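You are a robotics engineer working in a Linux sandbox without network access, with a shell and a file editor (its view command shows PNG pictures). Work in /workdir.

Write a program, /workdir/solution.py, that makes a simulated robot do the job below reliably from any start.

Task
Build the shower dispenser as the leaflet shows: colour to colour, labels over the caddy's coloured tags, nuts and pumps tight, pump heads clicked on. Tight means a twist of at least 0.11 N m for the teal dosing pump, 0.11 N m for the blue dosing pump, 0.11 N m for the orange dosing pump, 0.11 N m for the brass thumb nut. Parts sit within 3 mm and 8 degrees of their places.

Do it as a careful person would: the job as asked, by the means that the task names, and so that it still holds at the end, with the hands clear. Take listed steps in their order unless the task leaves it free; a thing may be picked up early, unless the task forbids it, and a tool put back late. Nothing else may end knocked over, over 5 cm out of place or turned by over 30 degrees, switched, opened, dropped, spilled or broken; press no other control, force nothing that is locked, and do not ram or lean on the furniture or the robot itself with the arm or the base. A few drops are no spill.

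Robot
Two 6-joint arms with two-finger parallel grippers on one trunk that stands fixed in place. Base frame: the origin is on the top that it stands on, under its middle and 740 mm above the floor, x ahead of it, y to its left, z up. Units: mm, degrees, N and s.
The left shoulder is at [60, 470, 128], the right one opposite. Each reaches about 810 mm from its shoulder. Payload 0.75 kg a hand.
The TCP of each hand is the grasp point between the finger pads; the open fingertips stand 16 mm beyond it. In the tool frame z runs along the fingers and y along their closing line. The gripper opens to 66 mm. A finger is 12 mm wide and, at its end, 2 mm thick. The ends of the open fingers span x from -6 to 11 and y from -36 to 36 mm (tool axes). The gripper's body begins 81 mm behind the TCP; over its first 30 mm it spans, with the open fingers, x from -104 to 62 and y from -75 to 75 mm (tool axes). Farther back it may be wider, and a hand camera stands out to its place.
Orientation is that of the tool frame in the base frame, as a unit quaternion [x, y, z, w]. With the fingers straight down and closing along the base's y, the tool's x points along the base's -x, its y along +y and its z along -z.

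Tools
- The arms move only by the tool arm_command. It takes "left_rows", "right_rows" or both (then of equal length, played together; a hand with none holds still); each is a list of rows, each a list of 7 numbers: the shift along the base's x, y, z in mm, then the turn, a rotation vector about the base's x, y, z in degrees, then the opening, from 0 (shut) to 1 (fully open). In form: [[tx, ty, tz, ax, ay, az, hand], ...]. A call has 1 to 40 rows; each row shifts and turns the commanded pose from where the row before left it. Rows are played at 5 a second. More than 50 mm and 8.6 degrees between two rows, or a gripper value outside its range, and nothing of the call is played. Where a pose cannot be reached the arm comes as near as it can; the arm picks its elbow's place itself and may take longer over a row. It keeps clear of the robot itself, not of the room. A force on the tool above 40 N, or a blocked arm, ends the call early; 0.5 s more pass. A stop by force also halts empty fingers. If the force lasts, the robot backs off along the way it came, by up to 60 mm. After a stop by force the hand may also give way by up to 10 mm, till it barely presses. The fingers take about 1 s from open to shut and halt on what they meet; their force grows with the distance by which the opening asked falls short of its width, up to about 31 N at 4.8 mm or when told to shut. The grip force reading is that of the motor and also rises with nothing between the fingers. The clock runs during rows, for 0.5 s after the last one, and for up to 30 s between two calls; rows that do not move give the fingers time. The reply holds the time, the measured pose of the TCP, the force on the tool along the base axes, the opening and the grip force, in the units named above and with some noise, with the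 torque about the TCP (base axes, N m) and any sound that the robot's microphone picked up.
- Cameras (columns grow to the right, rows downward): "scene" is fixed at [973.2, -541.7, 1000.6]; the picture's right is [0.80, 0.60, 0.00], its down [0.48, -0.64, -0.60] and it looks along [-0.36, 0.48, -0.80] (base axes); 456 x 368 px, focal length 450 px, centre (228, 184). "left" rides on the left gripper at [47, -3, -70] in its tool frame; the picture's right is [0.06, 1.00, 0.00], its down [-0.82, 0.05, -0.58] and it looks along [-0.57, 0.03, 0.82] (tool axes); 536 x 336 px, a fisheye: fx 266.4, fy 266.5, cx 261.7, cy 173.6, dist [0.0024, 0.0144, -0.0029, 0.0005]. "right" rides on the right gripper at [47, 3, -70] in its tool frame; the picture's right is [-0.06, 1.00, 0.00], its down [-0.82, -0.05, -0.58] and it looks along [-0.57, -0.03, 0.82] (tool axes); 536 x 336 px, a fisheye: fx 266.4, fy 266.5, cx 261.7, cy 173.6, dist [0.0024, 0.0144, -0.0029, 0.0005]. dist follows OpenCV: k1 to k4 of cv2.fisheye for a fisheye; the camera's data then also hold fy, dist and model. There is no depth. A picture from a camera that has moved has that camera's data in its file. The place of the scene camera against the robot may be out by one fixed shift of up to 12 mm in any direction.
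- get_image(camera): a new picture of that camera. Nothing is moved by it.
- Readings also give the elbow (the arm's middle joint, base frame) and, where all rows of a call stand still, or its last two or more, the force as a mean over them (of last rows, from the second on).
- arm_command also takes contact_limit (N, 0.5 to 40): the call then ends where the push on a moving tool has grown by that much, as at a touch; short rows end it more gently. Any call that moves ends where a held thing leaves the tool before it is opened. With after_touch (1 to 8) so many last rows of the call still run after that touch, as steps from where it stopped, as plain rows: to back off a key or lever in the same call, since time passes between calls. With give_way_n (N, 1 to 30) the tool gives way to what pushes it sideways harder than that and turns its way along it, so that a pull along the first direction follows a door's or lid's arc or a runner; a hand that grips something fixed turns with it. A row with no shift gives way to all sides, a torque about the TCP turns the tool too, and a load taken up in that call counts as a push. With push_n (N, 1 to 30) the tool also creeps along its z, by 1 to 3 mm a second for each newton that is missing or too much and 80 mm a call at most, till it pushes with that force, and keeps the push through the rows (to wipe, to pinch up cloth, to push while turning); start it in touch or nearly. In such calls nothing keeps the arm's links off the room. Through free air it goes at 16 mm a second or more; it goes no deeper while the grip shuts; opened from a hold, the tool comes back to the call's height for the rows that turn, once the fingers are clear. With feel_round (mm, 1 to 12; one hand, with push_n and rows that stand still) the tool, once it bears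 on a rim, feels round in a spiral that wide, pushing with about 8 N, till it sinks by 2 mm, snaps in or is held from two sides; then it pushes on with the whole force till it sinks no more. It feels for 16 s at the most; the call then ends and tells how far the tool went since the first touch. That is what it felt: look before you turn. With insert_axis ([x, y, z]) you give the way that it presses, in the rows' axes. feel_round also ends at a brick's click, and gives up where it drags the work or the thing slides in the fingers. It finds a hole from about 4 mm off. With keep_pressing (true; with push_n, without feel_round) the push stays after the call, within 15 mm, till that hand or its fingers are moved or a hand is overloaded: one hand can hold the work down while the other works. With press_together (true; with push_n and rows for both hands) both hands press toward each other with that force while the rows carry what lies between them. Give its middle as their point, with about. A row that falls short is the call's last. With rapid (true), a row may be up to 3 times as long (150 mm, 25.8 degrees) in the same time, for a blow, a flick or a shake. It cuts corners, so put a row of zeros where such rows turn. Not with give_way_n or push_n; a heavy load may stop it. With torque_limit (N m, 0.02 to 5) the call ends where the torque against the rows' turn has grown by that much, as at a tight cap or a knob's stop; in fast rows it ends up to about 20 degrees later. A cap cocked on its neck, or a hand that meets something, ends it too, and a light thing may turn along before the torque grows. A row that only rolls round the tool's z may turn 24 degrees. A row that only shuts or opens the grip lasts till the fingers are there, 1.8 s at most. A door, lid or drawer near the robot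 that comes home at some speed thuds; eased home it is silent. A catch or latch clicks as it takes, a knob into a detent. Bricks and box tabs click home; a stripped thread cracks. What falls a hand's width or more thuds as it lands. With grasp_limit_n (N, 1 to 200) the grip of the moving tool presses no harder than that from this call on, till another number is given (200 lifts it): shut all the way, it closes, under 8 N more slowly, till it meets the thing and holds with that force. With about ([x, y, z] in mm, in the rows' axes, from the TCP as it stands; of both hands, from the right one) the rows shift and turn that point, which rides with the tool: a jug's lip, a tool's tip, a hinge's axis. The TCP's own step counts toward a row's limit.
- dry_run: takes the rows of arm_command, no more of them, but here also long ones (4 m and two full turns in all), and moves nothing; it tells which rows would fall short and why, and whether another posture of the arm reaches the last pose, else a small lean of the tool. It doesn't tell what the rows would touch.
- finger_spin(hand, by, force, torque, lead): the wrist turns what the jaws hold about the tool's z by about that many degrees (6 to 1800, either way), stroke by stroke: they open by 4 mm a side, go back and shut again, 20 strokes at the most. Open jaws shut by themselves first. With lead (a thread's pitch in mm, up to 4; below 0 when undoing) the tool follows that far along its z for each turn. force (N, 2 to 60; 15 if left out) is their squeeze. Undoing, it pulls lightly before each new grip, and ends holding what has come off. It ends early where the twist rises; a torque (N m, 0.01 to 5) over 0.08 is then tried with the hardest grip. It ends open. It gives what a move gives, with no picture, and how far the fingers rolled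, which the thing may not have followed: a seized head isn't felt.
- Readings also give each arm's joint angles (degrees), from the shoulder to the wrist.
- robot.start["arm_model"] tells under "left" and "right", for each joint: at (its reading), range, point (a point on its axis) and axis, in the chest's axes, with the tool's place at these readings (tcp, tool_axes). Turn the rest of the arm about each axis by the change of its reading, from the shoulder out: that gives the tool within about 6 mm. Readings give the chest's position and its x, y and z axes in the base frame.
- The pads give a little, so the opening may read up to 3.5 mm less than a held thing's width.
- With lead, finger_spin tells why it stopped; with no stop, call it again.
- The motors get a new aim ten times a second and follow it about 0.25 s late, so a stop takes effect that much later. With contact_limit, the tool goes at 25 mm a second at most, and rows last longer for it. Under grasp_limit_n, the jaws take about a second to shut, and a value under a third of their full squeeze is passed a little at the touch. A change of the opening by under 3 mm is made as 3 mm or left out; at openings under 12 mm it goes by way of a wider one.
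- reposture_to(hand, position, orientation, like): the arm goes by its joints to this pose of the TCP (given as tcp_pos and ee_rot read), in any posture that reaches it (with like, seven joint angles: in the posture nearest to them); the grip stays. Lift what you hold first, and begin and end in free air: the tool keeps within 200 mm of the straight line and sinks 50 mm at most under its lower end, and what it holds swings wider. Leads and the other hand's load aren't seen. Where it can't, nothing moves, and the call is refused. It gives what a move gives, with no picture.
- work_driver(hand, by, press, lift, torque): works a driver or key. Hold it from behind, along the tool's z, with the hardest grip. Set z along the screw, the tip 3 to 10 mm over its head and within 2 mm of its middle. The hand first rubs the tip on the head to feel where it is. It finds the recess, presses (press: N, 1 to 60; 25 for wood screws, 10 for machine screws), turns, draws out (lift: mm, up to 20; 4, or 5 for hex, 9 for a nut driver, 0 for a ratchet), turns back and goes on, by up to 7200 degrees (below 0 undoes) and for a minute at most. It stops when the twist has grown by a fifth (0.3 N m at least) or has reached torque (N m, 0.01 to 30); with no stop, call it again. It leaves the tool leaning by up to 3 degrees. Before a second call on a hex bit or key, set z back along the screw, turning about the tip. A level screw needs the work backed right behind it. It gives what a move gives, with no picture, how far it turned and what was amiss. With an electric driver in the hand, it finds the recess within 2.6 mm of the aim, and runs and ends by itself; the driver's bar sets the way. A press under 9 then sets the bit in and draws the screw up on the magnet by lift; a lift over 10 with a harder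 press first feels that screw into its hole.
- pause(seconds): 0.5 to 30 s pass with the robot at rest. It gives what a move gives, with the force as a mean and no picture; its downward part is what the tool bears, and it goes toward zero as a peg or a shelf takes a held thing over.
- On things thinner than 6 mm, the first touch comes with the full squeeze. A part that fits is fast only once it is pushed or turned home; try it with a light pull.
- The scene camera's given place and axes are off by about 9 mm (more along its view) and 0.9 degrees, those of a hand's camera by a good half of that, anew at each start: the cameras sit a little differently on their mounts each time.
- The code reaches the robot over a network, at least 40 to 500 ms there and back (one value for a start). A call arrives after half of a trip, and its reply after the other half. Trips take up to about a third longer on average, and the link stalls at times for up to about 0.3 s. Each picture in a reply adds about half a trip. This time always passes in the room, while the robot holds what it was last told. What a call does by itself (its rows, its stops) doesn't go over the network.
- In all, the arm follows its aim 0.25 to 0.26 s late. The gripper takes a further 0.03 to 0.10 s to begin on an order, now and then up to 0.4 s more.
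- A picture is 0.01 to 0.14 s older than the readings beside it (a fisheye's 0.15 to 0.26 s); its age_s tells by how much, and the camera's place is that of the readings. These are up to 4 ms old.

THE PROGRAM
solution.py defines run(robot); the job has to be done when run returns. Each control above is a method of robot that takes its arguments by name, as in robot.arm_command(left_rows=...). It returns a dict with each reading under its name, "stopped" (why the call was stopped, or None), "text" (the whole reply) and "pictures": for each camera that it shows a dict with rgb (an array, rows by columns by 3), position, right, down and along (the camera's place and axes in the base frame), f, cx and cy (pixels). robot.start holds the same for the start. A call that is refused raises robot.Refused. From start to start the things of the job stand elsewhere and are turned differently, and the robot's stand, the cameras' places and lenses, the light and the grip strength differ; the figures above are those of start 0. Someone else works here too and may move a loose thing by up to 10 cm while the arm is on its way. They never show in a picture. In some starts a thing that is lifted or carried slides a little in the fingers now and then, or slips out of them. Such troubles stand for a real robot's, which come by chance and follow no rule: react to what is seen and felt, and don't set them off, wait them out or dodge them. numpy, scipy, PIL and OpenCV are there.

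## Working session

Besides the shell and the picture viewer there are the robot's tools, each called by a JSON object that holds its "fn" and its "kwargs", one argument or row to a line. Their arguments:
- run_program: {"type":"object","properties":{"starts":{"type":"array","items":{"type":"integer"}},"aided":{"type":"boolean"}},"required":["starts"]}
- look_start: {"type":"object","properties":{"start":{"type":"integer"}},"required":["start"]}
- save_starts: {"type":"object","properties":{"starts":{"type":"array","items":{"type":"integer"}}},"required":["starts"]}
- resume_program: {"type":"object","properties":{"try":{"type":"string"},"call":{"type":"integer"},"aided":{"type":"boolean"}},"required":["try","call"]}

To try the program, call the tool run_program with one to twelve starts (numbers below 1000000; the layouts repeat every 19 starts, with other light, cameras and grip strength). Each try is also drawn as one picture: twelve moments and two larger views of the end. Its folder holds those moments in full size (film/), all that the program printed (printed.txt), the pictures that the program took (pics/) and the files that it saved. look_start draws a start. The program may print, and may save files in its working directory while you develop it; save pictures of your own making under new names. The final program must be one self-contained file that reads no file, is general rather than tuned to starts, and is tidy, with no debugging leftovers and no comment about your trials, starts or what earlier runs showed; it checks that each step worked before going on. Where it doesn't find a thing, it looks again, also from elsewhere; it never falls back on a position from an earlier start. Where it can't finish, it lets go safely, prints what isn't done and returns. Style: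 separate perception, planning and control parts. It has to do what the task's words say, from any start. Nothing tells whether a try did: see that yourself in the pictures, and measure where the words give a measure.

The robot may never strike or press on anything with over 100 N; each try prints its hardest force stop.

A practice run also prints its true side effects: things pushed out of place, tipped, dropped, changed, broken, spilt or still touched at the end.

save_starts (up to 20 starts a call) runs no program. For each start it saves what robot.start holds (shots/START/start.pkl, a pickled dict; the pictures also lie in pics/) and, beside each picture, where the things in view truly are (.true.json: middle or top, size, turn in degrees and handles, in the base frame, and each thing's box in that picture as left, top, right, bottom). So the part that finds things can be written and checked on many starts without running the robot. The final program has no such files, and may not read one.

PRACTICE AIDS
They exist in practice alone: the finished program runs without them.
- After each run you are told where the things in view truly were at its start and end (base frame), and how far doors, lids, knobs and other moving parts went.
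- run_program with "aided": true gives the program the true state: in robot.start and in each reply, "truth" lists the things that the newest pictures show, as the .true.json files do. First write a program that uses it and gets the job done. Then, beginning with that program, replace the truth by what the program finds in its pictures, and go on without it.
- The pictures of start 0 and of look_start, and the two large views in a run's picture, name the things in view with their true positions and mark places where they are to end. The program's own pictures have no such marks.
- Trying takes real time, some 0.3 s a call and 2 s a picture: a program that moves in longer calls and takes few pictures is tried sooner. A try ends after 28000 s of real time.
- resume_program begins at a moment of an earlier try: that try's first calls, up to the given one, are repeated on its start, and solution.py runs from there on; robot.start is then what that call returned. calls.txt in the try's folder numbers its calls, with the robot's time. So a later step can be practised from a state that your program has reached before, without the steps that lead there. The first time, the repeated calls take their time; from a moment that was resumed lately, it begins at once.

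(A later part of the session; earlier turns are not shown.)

View /tmp/s.png

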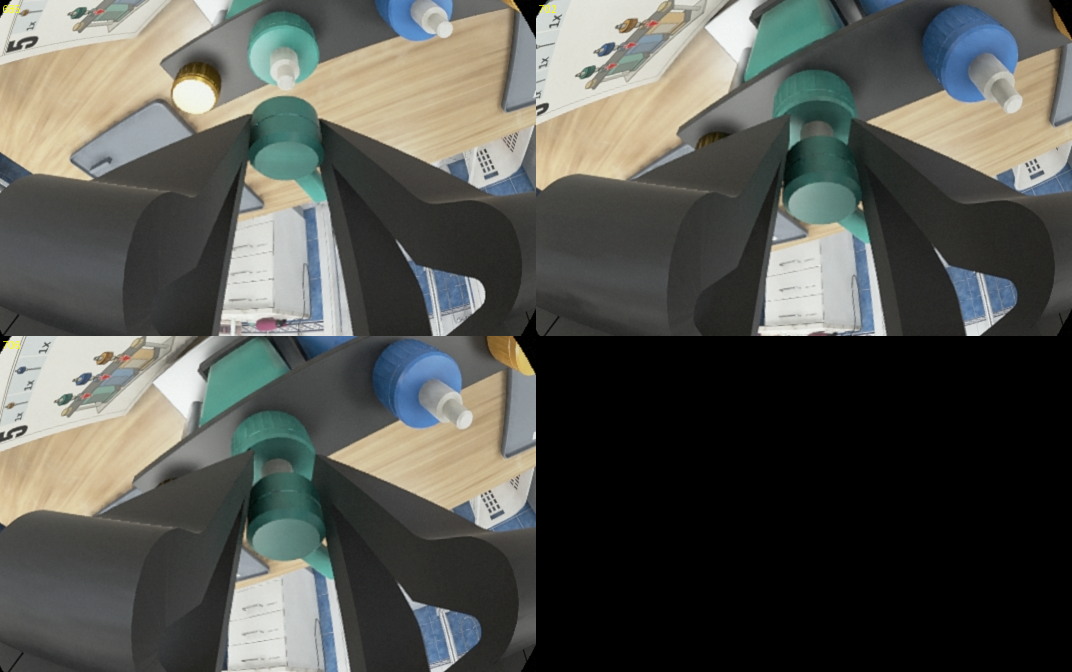

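```bash
cd /workdir/dev; ls -la; wc -l geo.py kin.py shapes.py things.py room.py camera.py calib.py eyes.py plan.py grasp.py control.py job.py; ls /workdir/runs | tail -20; nproc; free -g
```

```text
total 540
drwxr-xr-x 3 agent agent  4096 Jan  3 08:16 .
drwxr-xr-x 8 agent agent  4096 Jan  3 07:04 ..
-rw-r--r-- 1 agent agent   341 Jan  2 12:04 build.py
-rw-r--r-- 1 agent agent   878 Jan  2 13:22 cache1.py
-rw-r--r-- 1 agent agent  5118 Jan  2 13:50 calib.py
-rw-r--r-- 1 agent agent  3647 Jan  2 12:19 cam0.py
-rw-r--r-- 1 agent agent 11212 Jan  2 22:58 camera.py
-rw-r--r-- 1 agent agent  9922 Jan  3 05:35 control.py
-rw-r--r-- 1 agent agent   967 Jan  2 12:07 crop.py
-rw-r--r-- 1 agent agent  4583 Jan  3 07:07 devlib.py
-rw-r--r-- 1 agent agent  1748 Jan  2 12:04 e1.py
-rw-r--r-- 1 agent agent  3245 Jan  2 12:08 e2.py
-rw-r--r-- 1 agent agent  4116 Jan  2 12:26 e3.py
-rw-r--r-- 1 agent agent   281 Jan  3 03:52 ed.py
-rw-r--r-- 1 agent agent  3472 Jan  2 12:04 explore_lib.py
-rw-r--r-- 1 agent agent 22270 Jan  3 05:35 eyes.py
-rw-r--r-- 1 agent agent   841 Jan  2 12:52 f1.py
-rw-r--r-- 1 agent agent   592 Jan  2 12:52 f2.py
-rw-r--r-- 1 agent agent  1436 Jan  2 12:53 f3.py
-rw-r--r-- 1 agent agent   810 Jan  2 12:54 f4.py
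-rw-r--r-- 1 agent agent  1022 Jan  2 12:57 f5.py
-rw-r--r-- 1 agent agent  1143 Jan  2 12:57 f6.py
-rw-r--r-- 1 agent agent   512 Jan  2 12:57 f7.py
-rw-r--r-- 1 agent agent  1183 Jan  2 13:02 fake.py
-rw-r--r-- 1 agent agent  3251 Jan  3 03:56 geo.py
-rw-r--r-- 1 agent agent 11233 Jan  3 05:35 grasp.py
-rw-r--r-- 1 agent agent 39232 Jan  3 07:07 job.py
-rw-r--r-- 1 agent agent  3941 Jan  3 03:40 kin.py
-rwxr-xr-x 1 agent agent   151 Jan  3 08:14 lg
-rw-r--r-- 1 agent agent  2085 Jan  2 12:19 m1.py
-rw-r--r-- 1 agent agent  4098 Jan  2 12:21 m2.py
-rw-r--r-- 1 agent agent  2010 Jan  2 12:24 m3.py
-rw-r--r-- 1 agent agent  1134 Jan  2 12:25 m4.py
-rw-r--r-- 1 agent agent   570 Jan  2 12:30 m5.py
-rw-r--r-- 1 agent agent   369 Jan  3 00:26 m_a.py
-rw-r--r-- 1 agent agent  1122 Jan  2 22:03 m_b.py
-rw-r--r-- 1 agent agent  1137 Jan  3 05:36 m_c.py
-rw-r--r-- 1 agent agent   354 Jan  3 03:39 m_f.py
-rw-r--r-- 1 agent agent   737 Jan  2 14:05 m_id.py
-rw-r--r-- 1 agent agent   280 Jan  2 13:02 m_survey.py
-rw-r--r-- 1 agent agent  4501 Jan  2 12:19 meas.py
-rwxr-xr-x 1 agent agent   201 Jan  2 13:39 mk.sh
-rw-r--r-- 1 agent agent  1821 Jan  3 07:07 names.py
drwxr-xr-x 2 agent agent  4096 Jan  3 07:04 old
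-rw-r--r-- 1 agent agent  7332 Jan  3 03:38 plan.py
-rw-r--r-- 1 agent agent  3540 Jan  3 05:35 room.py
-rw-r--r-- 1 agent agent  5336 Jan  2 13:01 shapes.py
-rw-r--r-- 1 agent agent  4458 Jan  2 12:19 shapes0.py
-rw-r--r-- 1 agent agent   701 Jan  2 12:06 sheet.py
-rw-r--r-- 1 agent agent  4919 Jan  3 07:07 spy.py
-rw-r--r-- 1 agent agent   958 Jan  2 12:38 t1.py
-rw-r--r-- 1 agent agent  1201 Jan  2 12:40 t2.py
-rw-r--r-- 1 agent agent  2035 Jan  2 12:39 t3.py
-rw-r--r-- 1 agent agent  3318 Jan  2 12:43 t4.py
-rw-r--r-- 1 agent agent  2351 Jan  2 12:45 t5.py
-rw-r--r-- 1 agent agent  2482 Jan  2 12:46 t6.py
-rw-r--r-- 1 agent agent  1384 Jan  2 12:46 t7.py
-rw-r--r-- 1 agent agent   882 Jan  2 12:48 t8.py
-rw-r--r-- 1 agent agent   586 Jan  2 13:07 ta1.py
-rw-r--r-- 1 agent agent  1340 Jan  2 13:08 ta2.py
-rw-r--r-- 1 agent agent   696 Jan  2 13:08 ta3.py
-rw-r--r-- 1 agent agent   326 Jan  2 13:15 tb1.py
-rw-r--r-- 1 agent agent   530 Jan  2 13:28 tb2.py
-rw-r--r-- 1 agent agent   606 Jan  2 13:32 tb3.py
-rw-r--r-- 1 agent agent   549 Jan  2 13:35 tb4.py
-rw-r--r-- 1 agent agent   401 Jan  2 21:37 tb5.py
-rw-r--r-- 1 agent agent   730 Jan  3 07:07 tc.py
-rw-r--r-- 1 agent agent  1596 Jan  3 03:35 tg1.py
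-rw-r--r-- 1 agent agent   662 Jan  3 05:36 tg10.py
-rw-r--r-- 1 agent agent  1103 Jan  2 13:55 tg2.py
-rw-r--r-- 1 agent agent  1197 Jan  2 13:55 tg3.py
-rw-r--r-- 1 agent agent  1396 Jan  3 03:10 tg4.py
-rw-r--r-- 1 agent agent  1573 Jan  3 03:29 tg5.py
-rw-r--r-- 1 agent agent   703 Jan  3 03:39 tg6.py
-rw-r--r-- 1 agent agent   642 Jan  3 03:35 tg7.py
-rw-r--r-- 1 agent agent  1278 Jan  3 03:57 tg8.py
-rw-r--r-- 1 agent agent  1574 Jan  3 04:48 tg9.py
-rw-r--r-- 1 agent agent 12527 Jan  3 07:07 things.py
-rw-r--r-- 1 agent agent  3637 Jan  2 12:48 things0.py
-rw-r--r-- 1 agent agent   882 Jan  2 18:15 ti1.py
-rw-r--r-- 1 agent agent   317 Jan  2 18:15 ti2.py
-rw-r--r-- 1 agent agent  1375 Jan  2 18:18 ti3.py
-rw-r--r-- 1 agent agent   886 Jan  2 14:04 tj1.py
-rw-r--r-- 1 agent agent   738 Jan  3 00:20 tk1.py
-rw-r--r-- 1 agent agent  1250 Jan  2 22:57 tm1.py
-rw-r--r-- 1 agent agent   411 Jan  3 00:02 tn1.py
-rw-r--r-- 1 agent agent   646 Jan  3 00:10 tn2.py
-rw-r--r-- 1 agent agent   424 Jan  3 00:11 tn3.py
-rw-r--r-- 1 agent agent   655 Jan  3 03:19 top.py
-rw-r--r-- 1 agent agent  1087 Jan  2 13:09 tp1.py
-rw-r--r-- 1 agent agent   787 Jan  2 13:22 tp2.py
-rw-r--r-- 1 agent agent   630 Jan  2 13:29 tp3.py
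-rw-r--r-- 1 agent agent   522 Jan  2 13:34 tp4.py
-rw-r--r-- 1 agent agent   957 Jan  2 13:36 tp5.py
-rw-r--r-- 1 agent agent   914 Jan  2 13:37 tp6.py
-rw-r--r-- 1 agent agent   157 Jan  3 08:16 tq1.py
-rw-r--r-- 1 agent agent   859 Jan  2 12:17 truthlib.py
-rw-r--r-- 1 agent agent   793 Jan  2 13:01 ts1.py
-rw-r--r-- 1 agent agent   436 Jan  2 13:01 ts2.py
-rw-r--r-- 1 agent agent   809 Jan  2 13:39 tw1.py
-rw-r--r-- 1 agent agent   294 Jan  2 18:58 tx.py
-rw-r--r-- 1 agent agent   596 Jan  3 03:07 v1.py
-rw-r--r-- 1 agent agent   114 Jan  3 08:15 v2.py
   134 geo.py
    81 kin.py
    99 shapes.py
   254 things.py
    70 room.py
   199 camera.py
   103 calib.py
   403 eyes.py
   143 plan.py
   220 grasp.py
   174 control.py
   769 job.py
  2649 total
024_start2
024_start3
025_start1
025_start2
025_start3
025_start6
026_start3
027_start0
027_start11
027_start4
027_start8
028_start0
029_start23
029_start24
029_start27
029_start30
029_start33
029_start35
029_start37
029_start40
2
               total        used        free      shared  buff/cache   available
Mem:               3           0           2           0           0           3
Swap:              0           0           0
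```

```bash
cd /workdir/dev; cat job.py
```

```text
from control import *
# ======================================================================================
# The job: getting about and finding things
# ======================================================================================

CADDY_LOOKS = ((20, 0, 0), (30, 22, 75), (25, -22, -75), (45, 0, -150), (30, 8, 140))
AREA_LOOKS = {"left": (((640, 170), (15, 0, 100)), ((430, 190), (0, 0, 30)), ((400, 430), (5, 0, -130)),
                       ((470, 330), (20, 10, 150)), ((620, 440), (10, 0, 0)), ((580, 300), (5, -10, -60))),
              "right": (((560, -290), (15, 15, 90)), ((470, -300), (5, -20, -60)), ((510, -410), (0, 0, 0)))}
# Where the search for a large thing begins, and how far round that it goes.
FIRST_SEARCH = {CADDY: ([(470, 0)], 160), LEAFLET: ([(190, 0)], 160), PARTS_TRAY: ([(510, 320)], 130),
                BOTTLE_TRAY: ([(510, -320)], 130), BAR: ([(510, -400)], 110)}
WIDE_SEARCH = ([(x, y) for x in (380, 580) for y in range(-500, 501, 200)], 120)
PARKED = np.array([0.0, -24.0, 98.0, 0.0, 88.0, 0.0])
SAFE_HEIGHT, UNKNOWN_HEIGHT = 330.0, 135.0


def sits_at(local, seat):
    return length(local[:3, 3] - seat) < 5 and angle_between(local[:3, 2], Z) < 6


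class Scout:
    """Takes the hands' cameras to where they are needed."""

    def __init__(self, robot):
        self.robot, self.world = robot, World()
        self.arms = [Arm(robot, side) for side in SIDES]
        self.eyes = Eyes(robot, self.world, self.arms)
        self.views, self.sweeps = [], 0

    def park(self, *arms, table=0.0):
        for arm in arms:
            if np.abs(arm.q - PARKED).max() > 5:
                arm.follow(route(arm, Room(self.world.placed(arm.load), table), PARKED))
                self.carried(arm)

    def carried(self, arm):
        arm.strain = np.zeros(6)
        if arm.load:
            arm.load.T = arm.tool() @ arm.grip

    def travel(self, arm, goal, table=0.0):
        """Takes an arm to these joint angles, once the other one is out of the way."""
        if goal is None:
            raise Setback(f"the {arm.side} arm cannot reach that far")
        self.park(*[other for other in self.arms if other is not arm], table=table)
        arm.follow(route(arm, Room(self.world.placed(arm.load), table), goal))
        self.carried(arm)
        miss = step_between(arm.tool(), arm.model.tool(goal))
        if length(miss[:3]) > 20 or length(miss[3:]) > 5:
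            raise Setback(f"the {arm.side} arm did not arrive")

    def look(self, arm, target, distance, posture):
        """A picture, if it can be had, from high enough to clear whatever has not been seen yet."""
        goal = viewpoint(arm, Room(self.world.placed(), UNKNOWN_HEIGHT), np.asarray(target, float), distance, *posture)
        if goal is None or arm.load:
            return []
        arm.opening = FULL_OPENING
        self.travel(arm, goal, UNKNOWN_HEIGHT)
        return [self.eyes.take(arm)]

    def look_from(self, subject, target, direction, distance=200, arms=None):
        stand = vantage([arm for arm in arms or self.arms if not arm.load], self.world, subject, target, direction, distance)
        if stand is None:
            return []
        if stand[0].tool()[2, 3] > SAFE_HEIGHT - 50:
            stand[0].opening = FULL_OPENING
        self.travel(*stand)
        return [self.eyes.take(stand[0])]

    def rise_and_park(self):
        """Takes both hands aside, high over everything, before anything has been seen."""
        for arm in self.arms:
            raised = arm.q.copy()
            while fk(arm.side, raised)[2, 3] < SAFE_HEIGHT:
                raised[1] -= 1
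            arm.follow([raised, PARKED])

    def search(self, things, views, wide=False):
        """Finds things in pictures: the large ones by their outlines, the others by their colours."""
        for thing in (thing for thing in things if thing.kind in FIRST_SEARCH and thing.kind is not BAR):
            self.eyes.find([thing], views, *(WIDE_SEARCH if wide else FIRST_SEARCH[thing.kind]))
        self.eyes.find([thing for thing in things if thing.kind is BOTTLE], views)
        if self.world.bar in things:
            self.eyes.find([self.world.bar], views, *(WIDE_SEARCH if wide else FIRST_SEARCH[BAR]))
        self.eyes.find([thing for thing in things if thing.kind in (PUMP, HEAD, NUT)], views)

    def survey(self):
        """Looks over the whole table, calibrates arms and cameras on what it sees, and finds everything."""
        world, eyes = self.world, self.eyes
        self.rise_and_park()
        views = [eyes.take()]
        self.search([world.caddy], views)
        if world.caddy.T is None:
            self.search([world.caddy], views + self.look_everywhere(), wide=True)
        if world.caddy.T is None:
            raise Setback("the caddy cannot be found")
        for arm in self.arms:
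            for posture in CADDY_LOOKS:
                views += self.look(arm, world.caddy.heart(), 240, posture)
            for place, posture in AREA_LOOKS[arm.side]:
                views += self.look(arm, (*place, 20), 300, posture)
        eyes.learn_fingers(views)
        if not eyes.learn_arms(views):
            raise Setback("the caddy does not show well enough to calibrate the arms on it")
        rest = [world.leaflet] + world.trays + world.parts
        self.search(rest, views)
        note("surveyed", [(t.name, round(t.proof, 2)) for t in [world.caddy] + rest if t.proof < 0.4])  #D
        if any(thing.T is None for thing in rest):
            views += self.look_everywhere()
            self.search([thing for thing in rest if thing.T is None], views, wide=True)
        eyes.learn_from_parts(views)
        self.views = views

    def look_round(self, point):
        """Pictures of the table round a point, by the fixed camera and the nearest free hand."""
        self.park(*self.arms)
        arm = min(self.arms, key=lambda arm: length(point - SHOULDER[arm.side]) + 1000 * bool(arm.load))
        views = [self.eyes.take()]
        for posture in ((5, 0, 0), (25, 20, 80), (15, -20, -80)):
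            views += self.look(arm, (point[0], point[1], 20), 300, posture)
        return views

    def look_everywhere(self):
        """Pictures of the whole table, each time from other sides."""
        self.park(*self.arms)
        self.sweeps += 1
        return [view for arm in self.arms for place, (outward, sideways, roll) in AREA_LOOKS[arm.side] + (((450, 0), (20, 0, 0)),)
                for view in self.look(arm, (*place, 20), 300, (outward, sideways, wrap(roll + 110 * self.sweeps, 300)))]

    def relocate(self, part):
        """Looks for a part that is not where it was: first round that place, then all over the table."""
        last = None if part.T is None else part.heart()
        part.T, part.seat, part.label_read, views = None, None, False, []
        for wide in (False, True)[last is None:]:
            views += self.look_everywhere() if wide else self.look_round(last)
            self.eyes.check_caddy(views)
            if part.kind is BAR and not wide:
                self.eyes.find([part], views, [last], 120)
            else:
                self.search([part], views, wide)
            note("relocate", part.name, wide, part.proof, part.T is not None and part.heart(), part.T is not None and part.T[:3, 2], tru(self, part))  #D
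            if part.proof > (0.25 if wide else 0.36):
                self.views = views
                return
        part.T = None
        raise Setback(f"the {part.name} cannot be found")

    def follow_caddy(self, views):
        """Finds the caddy in these pictures or, failing that, in new ones."""
        if not self.eyes.check_caddy(views, (8, 30)):
            note("caddy lost", self.eyes.proof)  #D
            self.find_caddy()

    def find_caddy(self):
        if not self.eyes.check_caddy(self.look_round(self.world.caddy.heart()), (8, 50, 120)):
            raise Setback("the caddy cannot be found")

    def read_label(self, bottle):
        if bottle.T is None:
            self.relocate(bottle)
        for k in range(6):
            doubtful = self.eyes.read_label(bottle, self.views)
            if not doubtful:
                bottle.label_read = True
                return
            T = doubtful[k % len(doubtful)]
            self.views += self.look_from(bottle, apply(T, LABEL), unit(0.7 * Z - T[:3, 1]))
        raise Setback(f"the label of the {bottle.name} cannot be made out", bottle)

    def read_tags(self):
        caddy, views = self.world.caddy, []
        for turn in (35, -35, 215, 145, 0, 180):
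            front = np.sign(caddy.T[0, 1]) * rz(turn) @ caddy.T[:3, 1]
            tag = apply(caddy.T, TAG * (1, -np.sign(front @ caddy.T[:3, 1]), 1))
            views += self.look_from(caddy, tag, unit(front + 0.8 * Z), 220)
            self.follow_caddy(views[-1:] or [self.eyes.take()])
            self.eyes.read_tags(views)
            if self.world.socket:
                note("tags", self.world.socket, len(views))  #D
                return
        raise Setback("the caddy's tags cannot be made out")

    def look_from_front(self, part, target, turn, arms=None):
        return self.look_from(part, target, unit(0.9 * Z - rz(turn) @ self.world.caddy.T[:3, 1]), 190, arms)

    def measure(self, part, seat, views):
        """The pose in the caddy's frame that these views show for a part near a seat; None if it is not there."""
        self.eyes.anchor(views)
        part.T = self.world.caddy.T @ pose(p=seat)
        T = self.eyes.measure(part, views)
        note("measured", part.name, T is not None and untwist(inv(self.world.caddy.T) @ T), self.eyes.proof)  #D
        return None if T is None else inv(self.world.caddy.T) @ T

    def inspect(self, part, arm):
        """Makes sure that a part sits at its seat, as seen from where the arm is or, in doubt, from the sides."""
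        world, seat, views = self.world, part.seat, []
        for turn in (None, 40, -40):
            new = [self.eyes.take(arm)] if turn is None else self.look_from_front(part, part.heart(), turn)
            views, part.seat = views + new, None
            caddy_shows = bool(new) and self.eyes.check_caddy(new, (8,) if turn is None else (8, 30))
            world.seat(part, seat)
            there = (caddy_shows or turn is None) and self.eyes.check_fitted(part, new)
            local = inv(world.caddy.T) @ part.T
            note("inspect", part.name, len(views), there, local[:3, 3], azimuth(local[:, 0]), self.eyes.proof, tru(self, part))  #D
            if there and sits_at(local, seat):
                break
        else:
            part.seat = None
            local = self.measure(part, seat, views)
        if part.fast or local is not None and sits_at(local, seat):
            part.swivel = 0.0 if local is None else azimuth(local[:, 0])
            world.seat(part, seat)
        elif local is None:
            raise Setback(f"the {part.name} is not on the caddy", part)
        else:
            part.T = world.caddy.T @ local
            raise Setback(f"the {part.name} sits askew")

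    def check_label(self, bottle):
        """Sees from the front that a bottle in the caddy does not show a plain face there."""
        views = self.look_from_front(bottle, apply(bottle.T, LABEL), 0)
        if views and self.eyes.check_caddy(views):
            evidence = self.eyes.label_evidence(bottle, bottle.T, views)
            note("label", evidence)  #D
            if evidence < -1:
                bottle.seat, bottle.label_read, self.views = None, False, views
                raise Setback(f"the label of the {bottle.name} is not over its tag")

    def check_bar(self, bar):
        """Sees from the front that neither end of the bar has stayed on top of its stud."""
        seat, views = bar.seat, [view for turn in (20, -20) for view in self.look_from_front(bar, bar.heart() - 30 * Z, turn)]
        bar.seat = None
        local = self.measure(bar, seat, views) if views and self.eyes.check_caddy(views) else None
        if local is not None and max(apply(local, x * X)[2] for x in STUDS) > BAR_SEAT + 9:
            bar.T = self.world.caddy.T @ local
            raise Setback(f"the {bar.name} is not down")
        self.world.seat(bar, seat)


# ======================================================================================
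# The job: handling things
# ======================================================================================

# How a part lay in the fingers when it was gripped, whether it stood upright then, and the fingers' width.
Taken = collections.namedtuple("Taken", "grip level width")
# An opening that a part has to pass on its way down. Heights count from where the part is let go: that of the mouth
# and, for each stage of going in, the one to aim for and the one that shows that the part has got there. The tips are
# the part's leading points; stir and swing help it in where it catches.
Gate = collections.namedtuple("Gate", "mouth stages tips stir swing")
# How a part goes on: its heights on the caddy when let go and when home, the rise from which it is let down, and the gates.
Mount = collections.namedtuple("Mount", "loose home rise gates")
MOUNTS = {
    BOTTLE: Mount(SOCKET_FLOOR, SOCKET_FLOOR, 40, [Gate(19.3, ((10, 15.5), (-4, 4)), [0 * Z], 4.5, 2)]),
    BAR: Mount(BAR_SEAT, BAR_SEAT, 40, [Gate(20, ((9, 14.5), (-3, 4)), [x * X for x in STUDS], 4.5, 1.3)]),
    NUT: Mount(BAR_TOP + 6, BAR_TOP, 28, [Gate(6, ((-2.5, 3.0),), [0 * Z], 4.5, 0)]),
    PUMP: Mount(123, 117, 110, [Gate(93.2, ((58, 78),), [-TUBE_LENGTH * Z], 0, 0), Gate(7, ((-2.5, 3.5),), [0 * Z], 4, 0)]),
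    HEAD: Mount(153, 147, 26, [Gate(2.4, (), [0 * Z], 3, 0)])}
PITCH = {NUT: 1.0, PUMP: 3.0}
TIGHT, MOST_SWIVEL = 0.13, 5.0


class Fitter(Scout):
    """Takes things, and puts them on the caddy."""

    def close_on(self, part, hold, least):
        """Comes to a part, looks at it once more, and grips it. Returns its pose in the tool's frame."""
        arm, G = hold.arm, hold.grasp.G
        self.park(*[other for other in self.arms if other is not arm])
        arm.opening = hold.opening
        planned = part.T @ G
        self.travel(arm, arm.model.joints_for(backed(planned, STAND_OFF)))
        before = part.T  #D
        there = self.eyes.check(part, [self.eyes.take(arm)], least, 2.0 if part.kind is PUMP else 6.0)
        note("seen", part.name, arm.side, there, step_between(before, part.T), self.eyes.proof)  #D
        if not there:
            raise Setback(f"the {part.name} is not where it was", part)
        T = part.T @ G
        if max(reach_cost(arm, backed(T, back)) for back in (0, 30)) == NEVER:
            T = pose(planned[:3, :3], T[:3, 3])
        arm.line(backed(T, 30))
        arm.strain = np.zeros(6)
        arm.line(T, touch=25)
        miss = length(T[:3, 3] - arm.tool()[:3, 3])
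        note("arrived", step_between(T, arm.tool()))  #D
        if miss > 7:
            raise Setback(f"something is in the way of the fingers at the {part.name}", part)
< truncated lines 288-463 >
...ls whether it has snapped on or, if the fingers slide on it first,
        stands straight on the stem."""
        before = apply(arm.grip, HEAD.heart)
        self.lower(arm, target, -2.5)
        arm.push(33, 8, arm.grip[:3, 3])
        if "snap" in arm.heard:
            note("snapped", tru(self, arm.load))  #D
            return True
        self.watch_load(arm)
        off = step_between(target, arm.load.T)
        note("snap?", off, apply(arm.grip, HEAD.heart) - before, tru(self, arm.load))  #D
        return length(apply(arm.grip, HEAD.heart) - before) > 3 and length(off[:2]) < 3 and length(off[3:]) < 5

    def enter(self, arm, local, gate, sighted):
        """Takes the load down through a gate. Where it catches, it is lifted and aimed anew, a little to one side."""
        part, span = arm.load, max(50, np.abs(gate.tips)[:, 0].max())
        for attempt in range(4):
            if not sighted:
                self.sight_caddy(arm, local, gate, attempt)
            target, point = self.world.caddy.T @ local, apply(arm.grip, np.mean(gate.tips, 0))
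            aside = 1.2 * rz(120 * attempt) @ X * (attempt > 1)
            high, middle, low = (shifted(target, aside + (gate.mouth + up) * Z) @ inv(arm.grip) for up in (19, 11, 5))
            arm.line(*([] if arm.model.joints_for(high) is None else [high]), middle, pace=8)
            arm.settle(middle, point, 1.5, span)
            if gate.stir:
                self.lower(arm, target, gate.mouth + 5)
                arm.settle(low, point, span=span, rounds=0)
                note("settled", arm.tries, step_between(low @ arm.grip, arm.tool() @ arm.grip), tru(self, arm.load))  #D
            if all(self.sinks(arm, target, gate, *stage) for stage in gate.stages):
                if part.kind is not HEAD or self.snaps_on(arm, target):
                    return
            arm.relax()
            self.lower(arm, target, gate.mouth + 18)
            if sighted:
                self.eyes.check_caddy([self.watch_load(arm)])
        part.needs_regrasp = True
        raise Setback(f"the {part.name} does not go on")

    def put_on(self, part, x):
        """Puts a part on the caddy, that far along it, and sees that it sits there."""
        mount = MOUNTS[part.kind]
        if part.kind is BOTTLE and not part.label_read:
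            self.read_label(part)
        arm, local = self.bring(part, (x, 0, mount.loose), mount.rise)
        arm.heard = ""
        for gate in mount.gates:
            self.enter(arm, local, gate, gate is not mount.gates[0])
        part.fast = part.kind is HEAD and "snap" in arm.heard
        self.release(arm)
        self.world.seat(part, (x, 0, mount.home if part.fast else mount.loose))
        self.inspect(part, arm)

    def find_again(self, part, arm):
        """Finds a fitted part exactly, in the picture of the hand that is about to work on it."""
        if not self.eyes.check_fitted(part, [self.eyes.take(arm)]):
            self.withdraw(arm)
            self.inspect(part, arm)
            raise Setback(f"the {part.name} does not show under the hand")

    def stroke(self, part, arm, angle, pace):
        """Takes a screw between the fingers from straight above and turns it; returns whether it resisted."""
        arm.roll(-SIGN[arm.side] * arm.q[5] - np.sign(angle) * max(abs(angle) / 2, 60))
        before = part.T  #D
        self.find_again(part, arm)
        T = screwing_pose(part.T[:3, 3] + 21.5 * Z, azimuth(-arm.tool()[:3, 0])) @ pose(p=-X)
        dbg = ("z", part.T[2, 3], step_between(before, part.T)[:2], self.eyes.proof)  #D
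        if length(step_between(arm.tool(), T)[:3]) > 5:
            arm.line(T, pace=8)
        arm.settle(T, tolerance=1.0)
        arm.set_fingers(0)
        if abs(arm.width - part.kind.grips[0].width + 1.5) > 3.5:
            raise Setback(f"the fingers missed the {part.name}")
        start = arm.q[5]
        resisted = "torque" in (arm.roll(angle, pace, torque_limit=TIGHT if angle > 0 else 1.0) or "")
        gone, mount = SIGN[arm.side] * (arm.q[5] - start), MOUNTS[part.kind]
        note("stroke", *dbg, arm.tries, gone, resisted, arm.twist, arm.width, arm.heard)  #D
        part.turned += gone
        sunk = part.seat[2] - max(mount.loose - PITCH[part.kind] * max(part.turned, 0) / 360, mount.home)
        part.T, part.seat = shifted(part.T, -sunk * Z), part.seat - sunk * Z
        return resisted

    def tighten(self, part):
        """Screws a part down, stroke by stroke, till it resists twice running with its whole thread run in."""
        mount, point, wide = MOUNTS[part.kind], part.T[:3, 3] + 21 * Z, part.kind.grips[0].width + 12
        thread = 360 * (mount.loose - mount.home) / PITCH[part.kind]
        arm = min(self.arms, key=lambda arm: screwing_cost(arm, point))
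        T = screwing_pose(point, azimuth(point - SHOULDER[arm.side]))
        high = max(up for up in range(25, 56, 5) if up == 25 or reach_cost(arm, shifted(T, up * Z)) < 12)
        arm.opening, arm.heard = wide, ""
        self.travel(arm, arm.model.joints_for(shifted(T, high * Z)))
        self.follow_caddy([self.eyes.take(arm)])
        stops, most = 0, part.turned + thread + 1100
        while stops < 2:
            if part.turned > most:
                raise Setback(f"the {part.name} does not get tight")
            stops = stops + 1 if self.stroke(part, arm, *((40, 5) if stops else (300, 12))) else 0
            if stops == 2 and part.turned > thread - 270:
                arm.roll(5, 2.5)
                note("last", part.turned, arm.twist)  #D
            arm.set_fingers(wide)
        part.fast = part.turned > thread - 270
        if not part.fast:
            self.stroke(part, arm, -min(part.turned + 90, 300), 8)
            arm.set_fingers(wide)
        arm.roll(-SIGN[arm.side] * arm.q[5])
        self.withdraw(arm)
        self.inspect(part, arm)
        if not part.fast:
            raise Setback(f"the {part.name} binds before it is down")

    def press_home(self, head):
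        """Presses a head down with the fingertips till it snaps. It takes on their lean, so they stand straight."""
        def stance(arm, lean, up):
            top = apply(head.T, (18 + up) * Z)
            return pose(rz(azimuth(top - SHOULDER[arm.side])) @ ry(180 - lean), top) @ pose(p=-FINGERTIP)

        def best(arms, up, weight):
            return min(((weight * lean + reach_cost(arm, stance(arm, lean, up)), arm, lean)
                        for arm in arms for lean in (0, 1, 2, 3, 4, 6, 9, 13)), key=lambda option: option[0])[1:]

        arm, lean = best(self.arms, 6, 12)
        arm.opening = 30
        self.travel(arm, arm.model.joints_for(stance(arm, best([arm], 25, 3)[1], 25)))
        self.find_again(head, arm)
        arm.opening, arm.heard = 6, ""
        arm.line(stance(arm, lean, 5), pace=5)
        arm.settle(stance(arm, lean, 5), FINGERTIP, tolerance=1.0)
        note("press", arm.side, lean, arm.width)  #D
        arm.shift(-11 * Z, pace=4)
        arm.push(36, 14, FINGERTIP)
        arm.relax()
        arm.line(stance(arm, best([arm], 25, 3)[1], 25), pace=8)
        arm.set_fingers(30)
        head.fast = "snap" in arm.heard
        head.seat[2] = MOUNTS[HEAD].home if head.fast else head.seat[2]
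        self.inspect(head, arm)
        if not head.fast:
            raise Setback(f"the {head.name} does not click on")

    def aim_nozzle(self, head):
        """Swivels a head on its stem, so that its nozzle points to the front."""
        world, front = self.world, self.world.caddy.T @ pose(p=head.seat)
        head.T = front @ pose(rz(head.swivel))
        _, plan = plan_transfer(world, head, holds(self.arms, world, head, 0), [front], 0)
        if plan is None:
            raise Setback(f"there is no way to take hold of the {head.name}")
        arm = plan[0].arm
        self.close_on(head, plan[0], 0.18)
        arm.line(turned(arm.tool(), step_between(head.T, front)[5], apply(inv(arm.tool()), head.heart())), pace=3)
        arm.relax()
        arm.set_fingers(plan[0].opening)
        self.withdraw(arm)
        self.inspect(head, arm)
        if abs(head.swivel) > MOST_SWIVEL:
            raise Setback(f"the nozzle of the {head.name} does not point to the front")


# ======================================================================================
# The job: the steps in their order
# ======================================================================================


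class Job(Fitter):
    TRIES = 5

    def place_caddy(self):
        """Slides the caddy to where the hands can reach straight down to all its screws."""
        world = self.world
        places = caddy_places(self.arms, world)
        if not places:
            raise Setback("there is no place at which the caddy can be worked on")
        _, place, blocking = places[0]
        hemmed = [part for part in hemmed_in(self.arms, world, place) if part not in blocking]
        note("caddy to", place[:2, 3], azimuth(place[:, 0]), [t.name for t in blocking], [t.name for t in hemmed], working_cost(self.arms, place))  #D
        for part in blocking + hemmed:
            if not self.clear_away(part, place) and part in blocking:
                raise Setback(f"the {part.name} cannot be moved out of the caddy's way")
        self.drag_caddy(place)
        if working_cost(self.arms, world.caddy.T) > working_cost(self.arms, place) + 20:
            raise Setback("the caddy did not come to its place")

    def clear_away(self, part, place):
        """Sets a part down where it is well clear of the caddy on its way to that place; tells whether it could."""
        world, mount = self.world, MOUNTS[part.kind]
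        keep_out = world.built_at(place) + [(world.caddy.shape, stepped(world.caddy.T, step_between(world.caddy.T, place) / 2))]
        targets = alike(place @ pose(p=(self.station(part), 0, mount.loose)), part.kind.period)
        _, staging = plan_staging(self.arms, world, part, self.choices(part), targets, mount.rise, keep_out)
        note("clear", part.name, _, staging and (staging[0].arm.side, staging[0].grasp.width, staging[1][:2, 3]))  #D
        if staging:
            self.set_aside(part, *staging)
        return bool(staging)

    def station(self, part):
        """How far along the caddy a part belongs."""
        if part.kind is NUT:
            return STUDS[self.world.nuts.index(part)]
        return self.world.socket.get(part.paint, 0.0)

    def fit(self, part):
        """Puts a part on and makes it fast, as far as that is still to do."""
        if part.kind is BOTTLE and working_cost(self.arms, self.world.caddy.T) > 100:
            self.empty_hands()
            self.place_caddy()
        if part.T is None:
            self.relocate(part)
        if part.seat is None:
            self.put_on(part, self.station(part))
        if part.kind is BOTTLE:
            self.check_label(part)
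        elif part.kind is BAR:
            self.check_bar(part)
        elif not part.fast:
            (self.press_home if part.kind is HEAD else self.tighten)(part)
        if part.kind is HEAD and abs(part.swivel) > MOST_SWIVEL:
            self.aim_nozzle(part)
        part.done = True

    def free_hands(self):
        """Brings the hands clear after a setback. Returns the part that has slipped out of one, if any."""
        world, dropped = self.world, None
        for arm in self.arms:
            arm.relax()
            if arm.load:
                arm.set_fingers(0)
            if arm.load is world.caddy or arm.load and arm.width < 1:
                dropped = arm.load
                self.release(arm)
            elif arm.load:
                arm.load.T = arm.tool() @ arm.grip
                if self.lift_needed(arm.load):
                    arm.shift(self.lift_needed(arm.load) * Z, pace=8)
            elif Room(world.placed()).hand_gap(arm.tool(), arm.width) < 20:
                arm.set_fingers(arm.opening or arm.width + 9)
                self.withdraw(arm)
        return dropped

    def recover(self, lost):
        """Finds out, after a setback, where the caddy and a part that was lost are now."""
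        missing = self.free_hands() or lost
        if missing in self.world.parts and missing.seat is None:
            self.relocate(missing)
        elif self.world.caddy.T is not None:
            self.find_caddy()

    def attempt(self, action, *arguments):
        """Does something, and returns the setback that it meets, if any."""
        try:
            action(*arguments)
        except (Setback, self.robot.Refused) as trouble:
            print(f"Setback: {trouble}.")
            note("SETBACK", trouble)  #D
            return trouble if isinstance(trouble, Setback) else Setback(str(trouble))
        return None

    def work_on(self, thing, action):
        """Does a step for a thing, with hands that hold nothing else."""
        self.empty_hands(thing)
        action(thing)

    def empty_hands(self, keep=None):
        for arm in self.arms:
            if arm.load not in (None, keep):
                self.put_down(arm)

    def persist(self, action, things):
        """Does the same step for some things. One that meets a setback is tried again after the others."""
        waiting, failure = collections.deque(things), None
        for thing in things:
            thing.setbacks = 0
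        while waiting:
            thing = waiting.popleft()
            trouble = self.attempt(self.work_on, thing, action)
            if trouble is None:
                checkpoint(self, thing.name)  #D
                continue
            for troubled in {thing, trouble.lost or thing}:
                troubled.setbacks += 1
            self.attempt(self.recover, trouble.lost)
            if thing.setbacks >= self.TRIES:
                failure = trouble
            elif self.holder(thing) or thing.seat is not None:
                waiting.appendleft(thing)
            else:
                waiting.append(thing)
        if failure:
            raise failure

    def build(self):
        world = self.world
        if world.caddy.T is None:  #R
            self.persist(lambda _: self.survey(), [world.caddy])
        if not world.socket:  #R
            self.persist(self.read_label, world.bottles)
            self.persist(lambda _: self.place_caddy(), [world.caddy])
            self.persist(lambda _: self.read_tags(), [world.caddy])
        for parts in (world.bottles, [world.bar], world.nuts, world.pumps, world.heads):
            self.persist(self.fit, [part for part in parts if not part.done])

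    def finish(self):
        """Empties the hands and takes them aside, and prints what is not done."""
        self.attempt(self.free_hands)
        for arm in self.arms:
            if arm.load:
                self.attempt(self.put_down, arm)
            self.attempt(self.park, arm)
        left = [part.name for part in self.world.parts if not part.done]
        print(f"Not done: {', '.join(left)}." if left else "The dispenser is built.")
```

```bash
cd /workdir/dev; mkdir -p /workdir/dev/old/b0820 && cp *.py /workdir/dev/old/b0820/; sed -n 284,470p job.py
```

```text
        miss = length(T[:3, 3] - arm.tool()[:3, 3])
        note("arrived", step_between(T, arm.tool()))  #D
        if miss > 7:
            raise Setback(f"something is in the way of the fingers at the {part.name}", part)
        if miss > 3:
            arm.line(T, pace=8)
        across_it = T[:3, 1] * (T[:3, 1] @ (T[:3, 3] - arm.tool()[:3, 3]))
        arm.settle(pose(T[:3, :3], arm.tool()[:3, 3] + across_it), tolerance=1.0, rounds=0)
        # The closing fingers centre and align the part between them, and leave the rest of their miss as it is.
        grip = twist(untwist(inv(arm.tool()) @ part.T @ G) * (1, 0, 1, 0, 1, 0)) @ inv(G)
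        arm.set_fingers(0)
        note("gripped", step_between(T, arm.tool()), arm.width, hold.grasp.width)  #D
        if not max(hold.grasp.width - 5, 1) < arm.width < hold.grasp.width + 3:
            arm.set_fingers(hold.opening)
            raise Setback(f"the fingers missed the {part.name}", part)
        return grip

    def grasp(self, part, hold, least):
        arm, grip = hold.arm, self.close_on(part, hold, least)
        arm.load, arm.grip, arm.taken = part, grip, Taken(grip, upright(part.T) and part.kind is not BAR, arm.width)
        part.seat, part.turned, part.needs_regrasp = None, 0.0, False

    def pick(self, part, hold):
        self.grasp(part, hold, 0.18 if part.setbacks else 0.35 if part.proof > 0.5 else 0.25)
        T = hold.arm.tool()
        hold.arm.line(*[shifted(T, shift) for shift in hold.way_out])
        self.watch_load(hold.arm)

    def watch_load(self, arm, trust=1.0):
        """Sees how the load lies in the fingers now, and returns the picture."""
        part, view = arm.load, self.eyes.take(arm)
        if arm.width < 1:
            raise Setback(f"the {part.name} has slipped out of the fingers")
        before = arm.grip  #D
        seen = self.eyes.check_load(arm, view, trust)
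        part.needs_regrasp |= not seen and abs(arm.width - arm.taken.width) > 2
        change = np.r_[apply(arm.grip, arm.load.kind.heart) - apply(before, arm.load.kind.heart), untwist(arm.grip @ inv(before))[3:]]  #D
        if not seen or np.abs(change).max() > 2: note("load", seen, change, self.eyes.proof, arm.width)  #D
        return view

    def release(self, arm):
        """Opens the fingers as far as there is room, and draws them back."""
        part, width = arm.load, arm.width + 1.5
        arm.relax()
        part.T, arm.load = arm.tool() @ arm.grip, None
        arm.set_fingers(access(arm, Room(self.world.placed(part)), arm.tool(), width)[1] or width + 9)
        self.withdraw(arm)

    def withdraw(self, arm):
        """Draws the hand back along its fingers, as far as the arm can."""
        for back in (STAND_OFF, 40, 25, 12):
            if arm.model.joints_for(backed(arm.tool(), back)) is not None:
                arm.line(backed(arm.tool(), back))
                break
        arm.strain = np.zeros(6)

    def drag_caddy(self, place):
        world, caddy = self.world, self.world.caddy
        _, plan = plan_transfer(world, caddy, holds(self.arms, world, caddy, 0), [place], 0)
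        if plan is None:
            raise Setback("there is no way to take hold of the caddy")
        arm = plan[0].arm
        self.grasp(caddy, plan[0], 0.3)
        for gain in (1.0, 0.45, 0.5, 0.6, 0.7):
            step = step_between(arm.tool() @ arm.grip, place) * (1, 1, 0, 0, 0, 1)
            note("drag", step)  #D
            if length(step) < 5:
                break
            arm.line(stepped(arm.tool() @ arm.grip, gain * step) @ inv(arm.grip), pace=8)
        self.release(arm)
        world.put_caddy(levelled(caddy.T))
        self.follow_caddy([self.eyes.take(arm)])
        note("caddy at", step_between(place, caddy.T), self.eyes.proof)  #D

    def put_down(self, arm):
        """Sets what a hand holds down on a free part of the table."""
        part = arm.load
        for rest in part.kind.rests:
            places = free_places(self.world, part, rest, [])
            plan = places and plan_transfer(self.world, part, self.choices(part), places, SET_DOWN_RISE)[1]
            if plan:
                return self.set_aside(part, *plan)
        raise Setback(f"there is no place to set the {part.name} down")

    def holder(self, part):
        return next((arm for arm in self.arms if arm.load is part), None)

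    def lift_needed(self, part):
        """How far a part has to go straight up to come free of the caddy; None if it is not down on it."""
        mount, local = MOUNTS[part.kind], inv(self.world.caddy.T) @ part.T
        lift = mount.loose + mount.rise - local[2, 3]
        on_it = abs(local[0, 3]) < 130 and abs(local[1, 3]) < 15 and local[2, 2] > 0.9 and 10 < lift < mount.rise + 12
        return lift if on_it else None

    def choices(self, part):
        """The ways to take a part or, if it is held, the one in which it is."""
        arm = self.holder(part)
        if arm:
            return [(0, Hold(arm, Grasp(inv(arm.grip), arm.width + 1.5), 0, []))]
        found = (holds(self.arms, self.world, part, self.lift_needed(part), leeway=leeway) for leeway in (0, 1.5, 3))
        return next(filter(None, found), [])

    def set_aside(self, part, hold, place):
        arm = hold.arm
        if arm.load is None:
            self.pick(part, hold)
        self.travel(arm, arm.model.joints_for(shifted(place, SET_DOWN_RISE * Z) @ inv(arm.grip)))
        self.watch_load(arm)
        arm.line(shifted(place, -Z) @ inv(arm.grip), touch=15)
        note("set down", step_between(place, arm.tool() @ arm.grip))  #D
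        self.release(arm)
        part.T = place
        if not self.eyes.check(part, [self.eyes.take(arm)]):
            raise Setback(f"the {part.name} did not stay where it was put", part)
        note("lies", step_between(place, part.T), self.eyes.proof)  #D

    def bring(self, part, seat, rise):
        """Takes a part to that height over its seat, by way of the table if it needs another grasp. Returns the
        arm, and the part's place in the caddy's frame."""
        world = self.world
        for _ in range(6):
            arm, choices, targets = self.holder(part), self.choices(part), alike(world.caddy.T @ pose(p=seat), part.kind.period)
            cost, plan = plan_transfer(world, part, choices, targets, rise)
            cost += 1000 if arm and part.needs_regrasp else 0
            staged, staging = NEVER, None
            if cost > (70 if arm else 35):
                staged, staging = plan_staging(self.arms, world, part, choices, targets, rise, [])
            note("plan", part.name, len(choices), cost, staged, plan and (plan[0].arm.side, plan[0].grasp.width, plan[0].grasp.G[:3, 2]), staging and (staging[0].arm.side, staging[0].grasp.width, staging[1][:2, 3]))  #D
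            if staged + 12 < cost:
                self.set_aside(part, *staging)
            elif plan is None and arm:
                self.put_down(arm)
            elif plan is None:
                break
            elif arm:
                self.travel(arm, arm.model.joints_for(shifted(plan[1], rise * Z) @ inv(arm.grip)))
                return arm, inv(world.caddy.T) @ plan[1]
            else:
                self.pick(part, plan[0])
        raise Setback(f"there is no way to take the {part.name} to its place", None if self.holder(part) else part)

    def sight_caddy(self, arm, local, gate, attempt):
        """Goes to where the hand's camera sees the gate past the load, and finds the caddy from there."""
        world, view = self.world, self.watch_load(arm)
        over = shifted(world.caddy.T @ local, (gate.mouth + 16) * Z) @ inv(arm.grip)
        stands = collections.deque(lookouts(arm, world, view, over, apply(local, gate.tips) + gate.mouth * Z))
        stands.rotate(-attempt)
        for stand in stands:
            arm.line(stand)
            before = world.caddy.T  #D
            seen = self.eyes.check_caddy([self.watch_load(arm)])
            note("lookout", stand[:3, 3] - over[:3, 3], seen, step_between(before, world.caddy.T), self.eyes.proof)  #D
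            if seen:
                return
        if not arm.load.setbacks:
            raise Setback("the caddy does not show past the hand")

    def lower(self, arm, target, height):
        """Takes the load straight down, or up, to that height over its place."""
        arm.shift((target[2, 3] + height - (arm.tool() @ arm.grip)[2, 3]) * Z, pace=6)

    def is_below(self, arm, target, tips, height):
        """Whether these points of the load have come down to that height over their places."""
        self.watch_load(arm, 1.35)
        off = apply(arm.load.T, tips) - apply(target, tips)
        note("below?", off[:, 2], height, off[:, :2], arm.force[2], tru(self, arm.load))  #D
        return off[:, 2].mean() < height and np.abs(off[:, :2]).max() < 9

    def sinks(self, arm, target, gate, aim, passed):
        """Takes the load down by one stage, stirring it if it catches. Tells whether it has got there."""
        self.lower(arm, target, aim)
        if self.is_below(arm, target, gate.tips, passed):
            return True
        arm.relax()
        if gate.stir:
            arm.stir(np.clip(arm.load.T[2, 3] - target[2, 3] - aim, 4, 11), gate.stir, gate.swing, apply(arm.grip, np.mean(gate.tips, 0)))
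        return gate.stir and self.is_below(arm, target, gate.tips, passed)

    def snaps_on(self, arm, target):
        """Pushes a held head down on its stem. Tells whether it has snapped on or, if the fingers slide on it first,
        stands straight on the stem."""
        before = apply(arm.grip, HEAD.heart)
        self.lower(arm, target, -2.5)
        arm.push(33, 8, arm.grip[:3, 3])
        if "snap" in arm.heard:
            note("snapped", tru(self, arm.load))  #D
            return True
```

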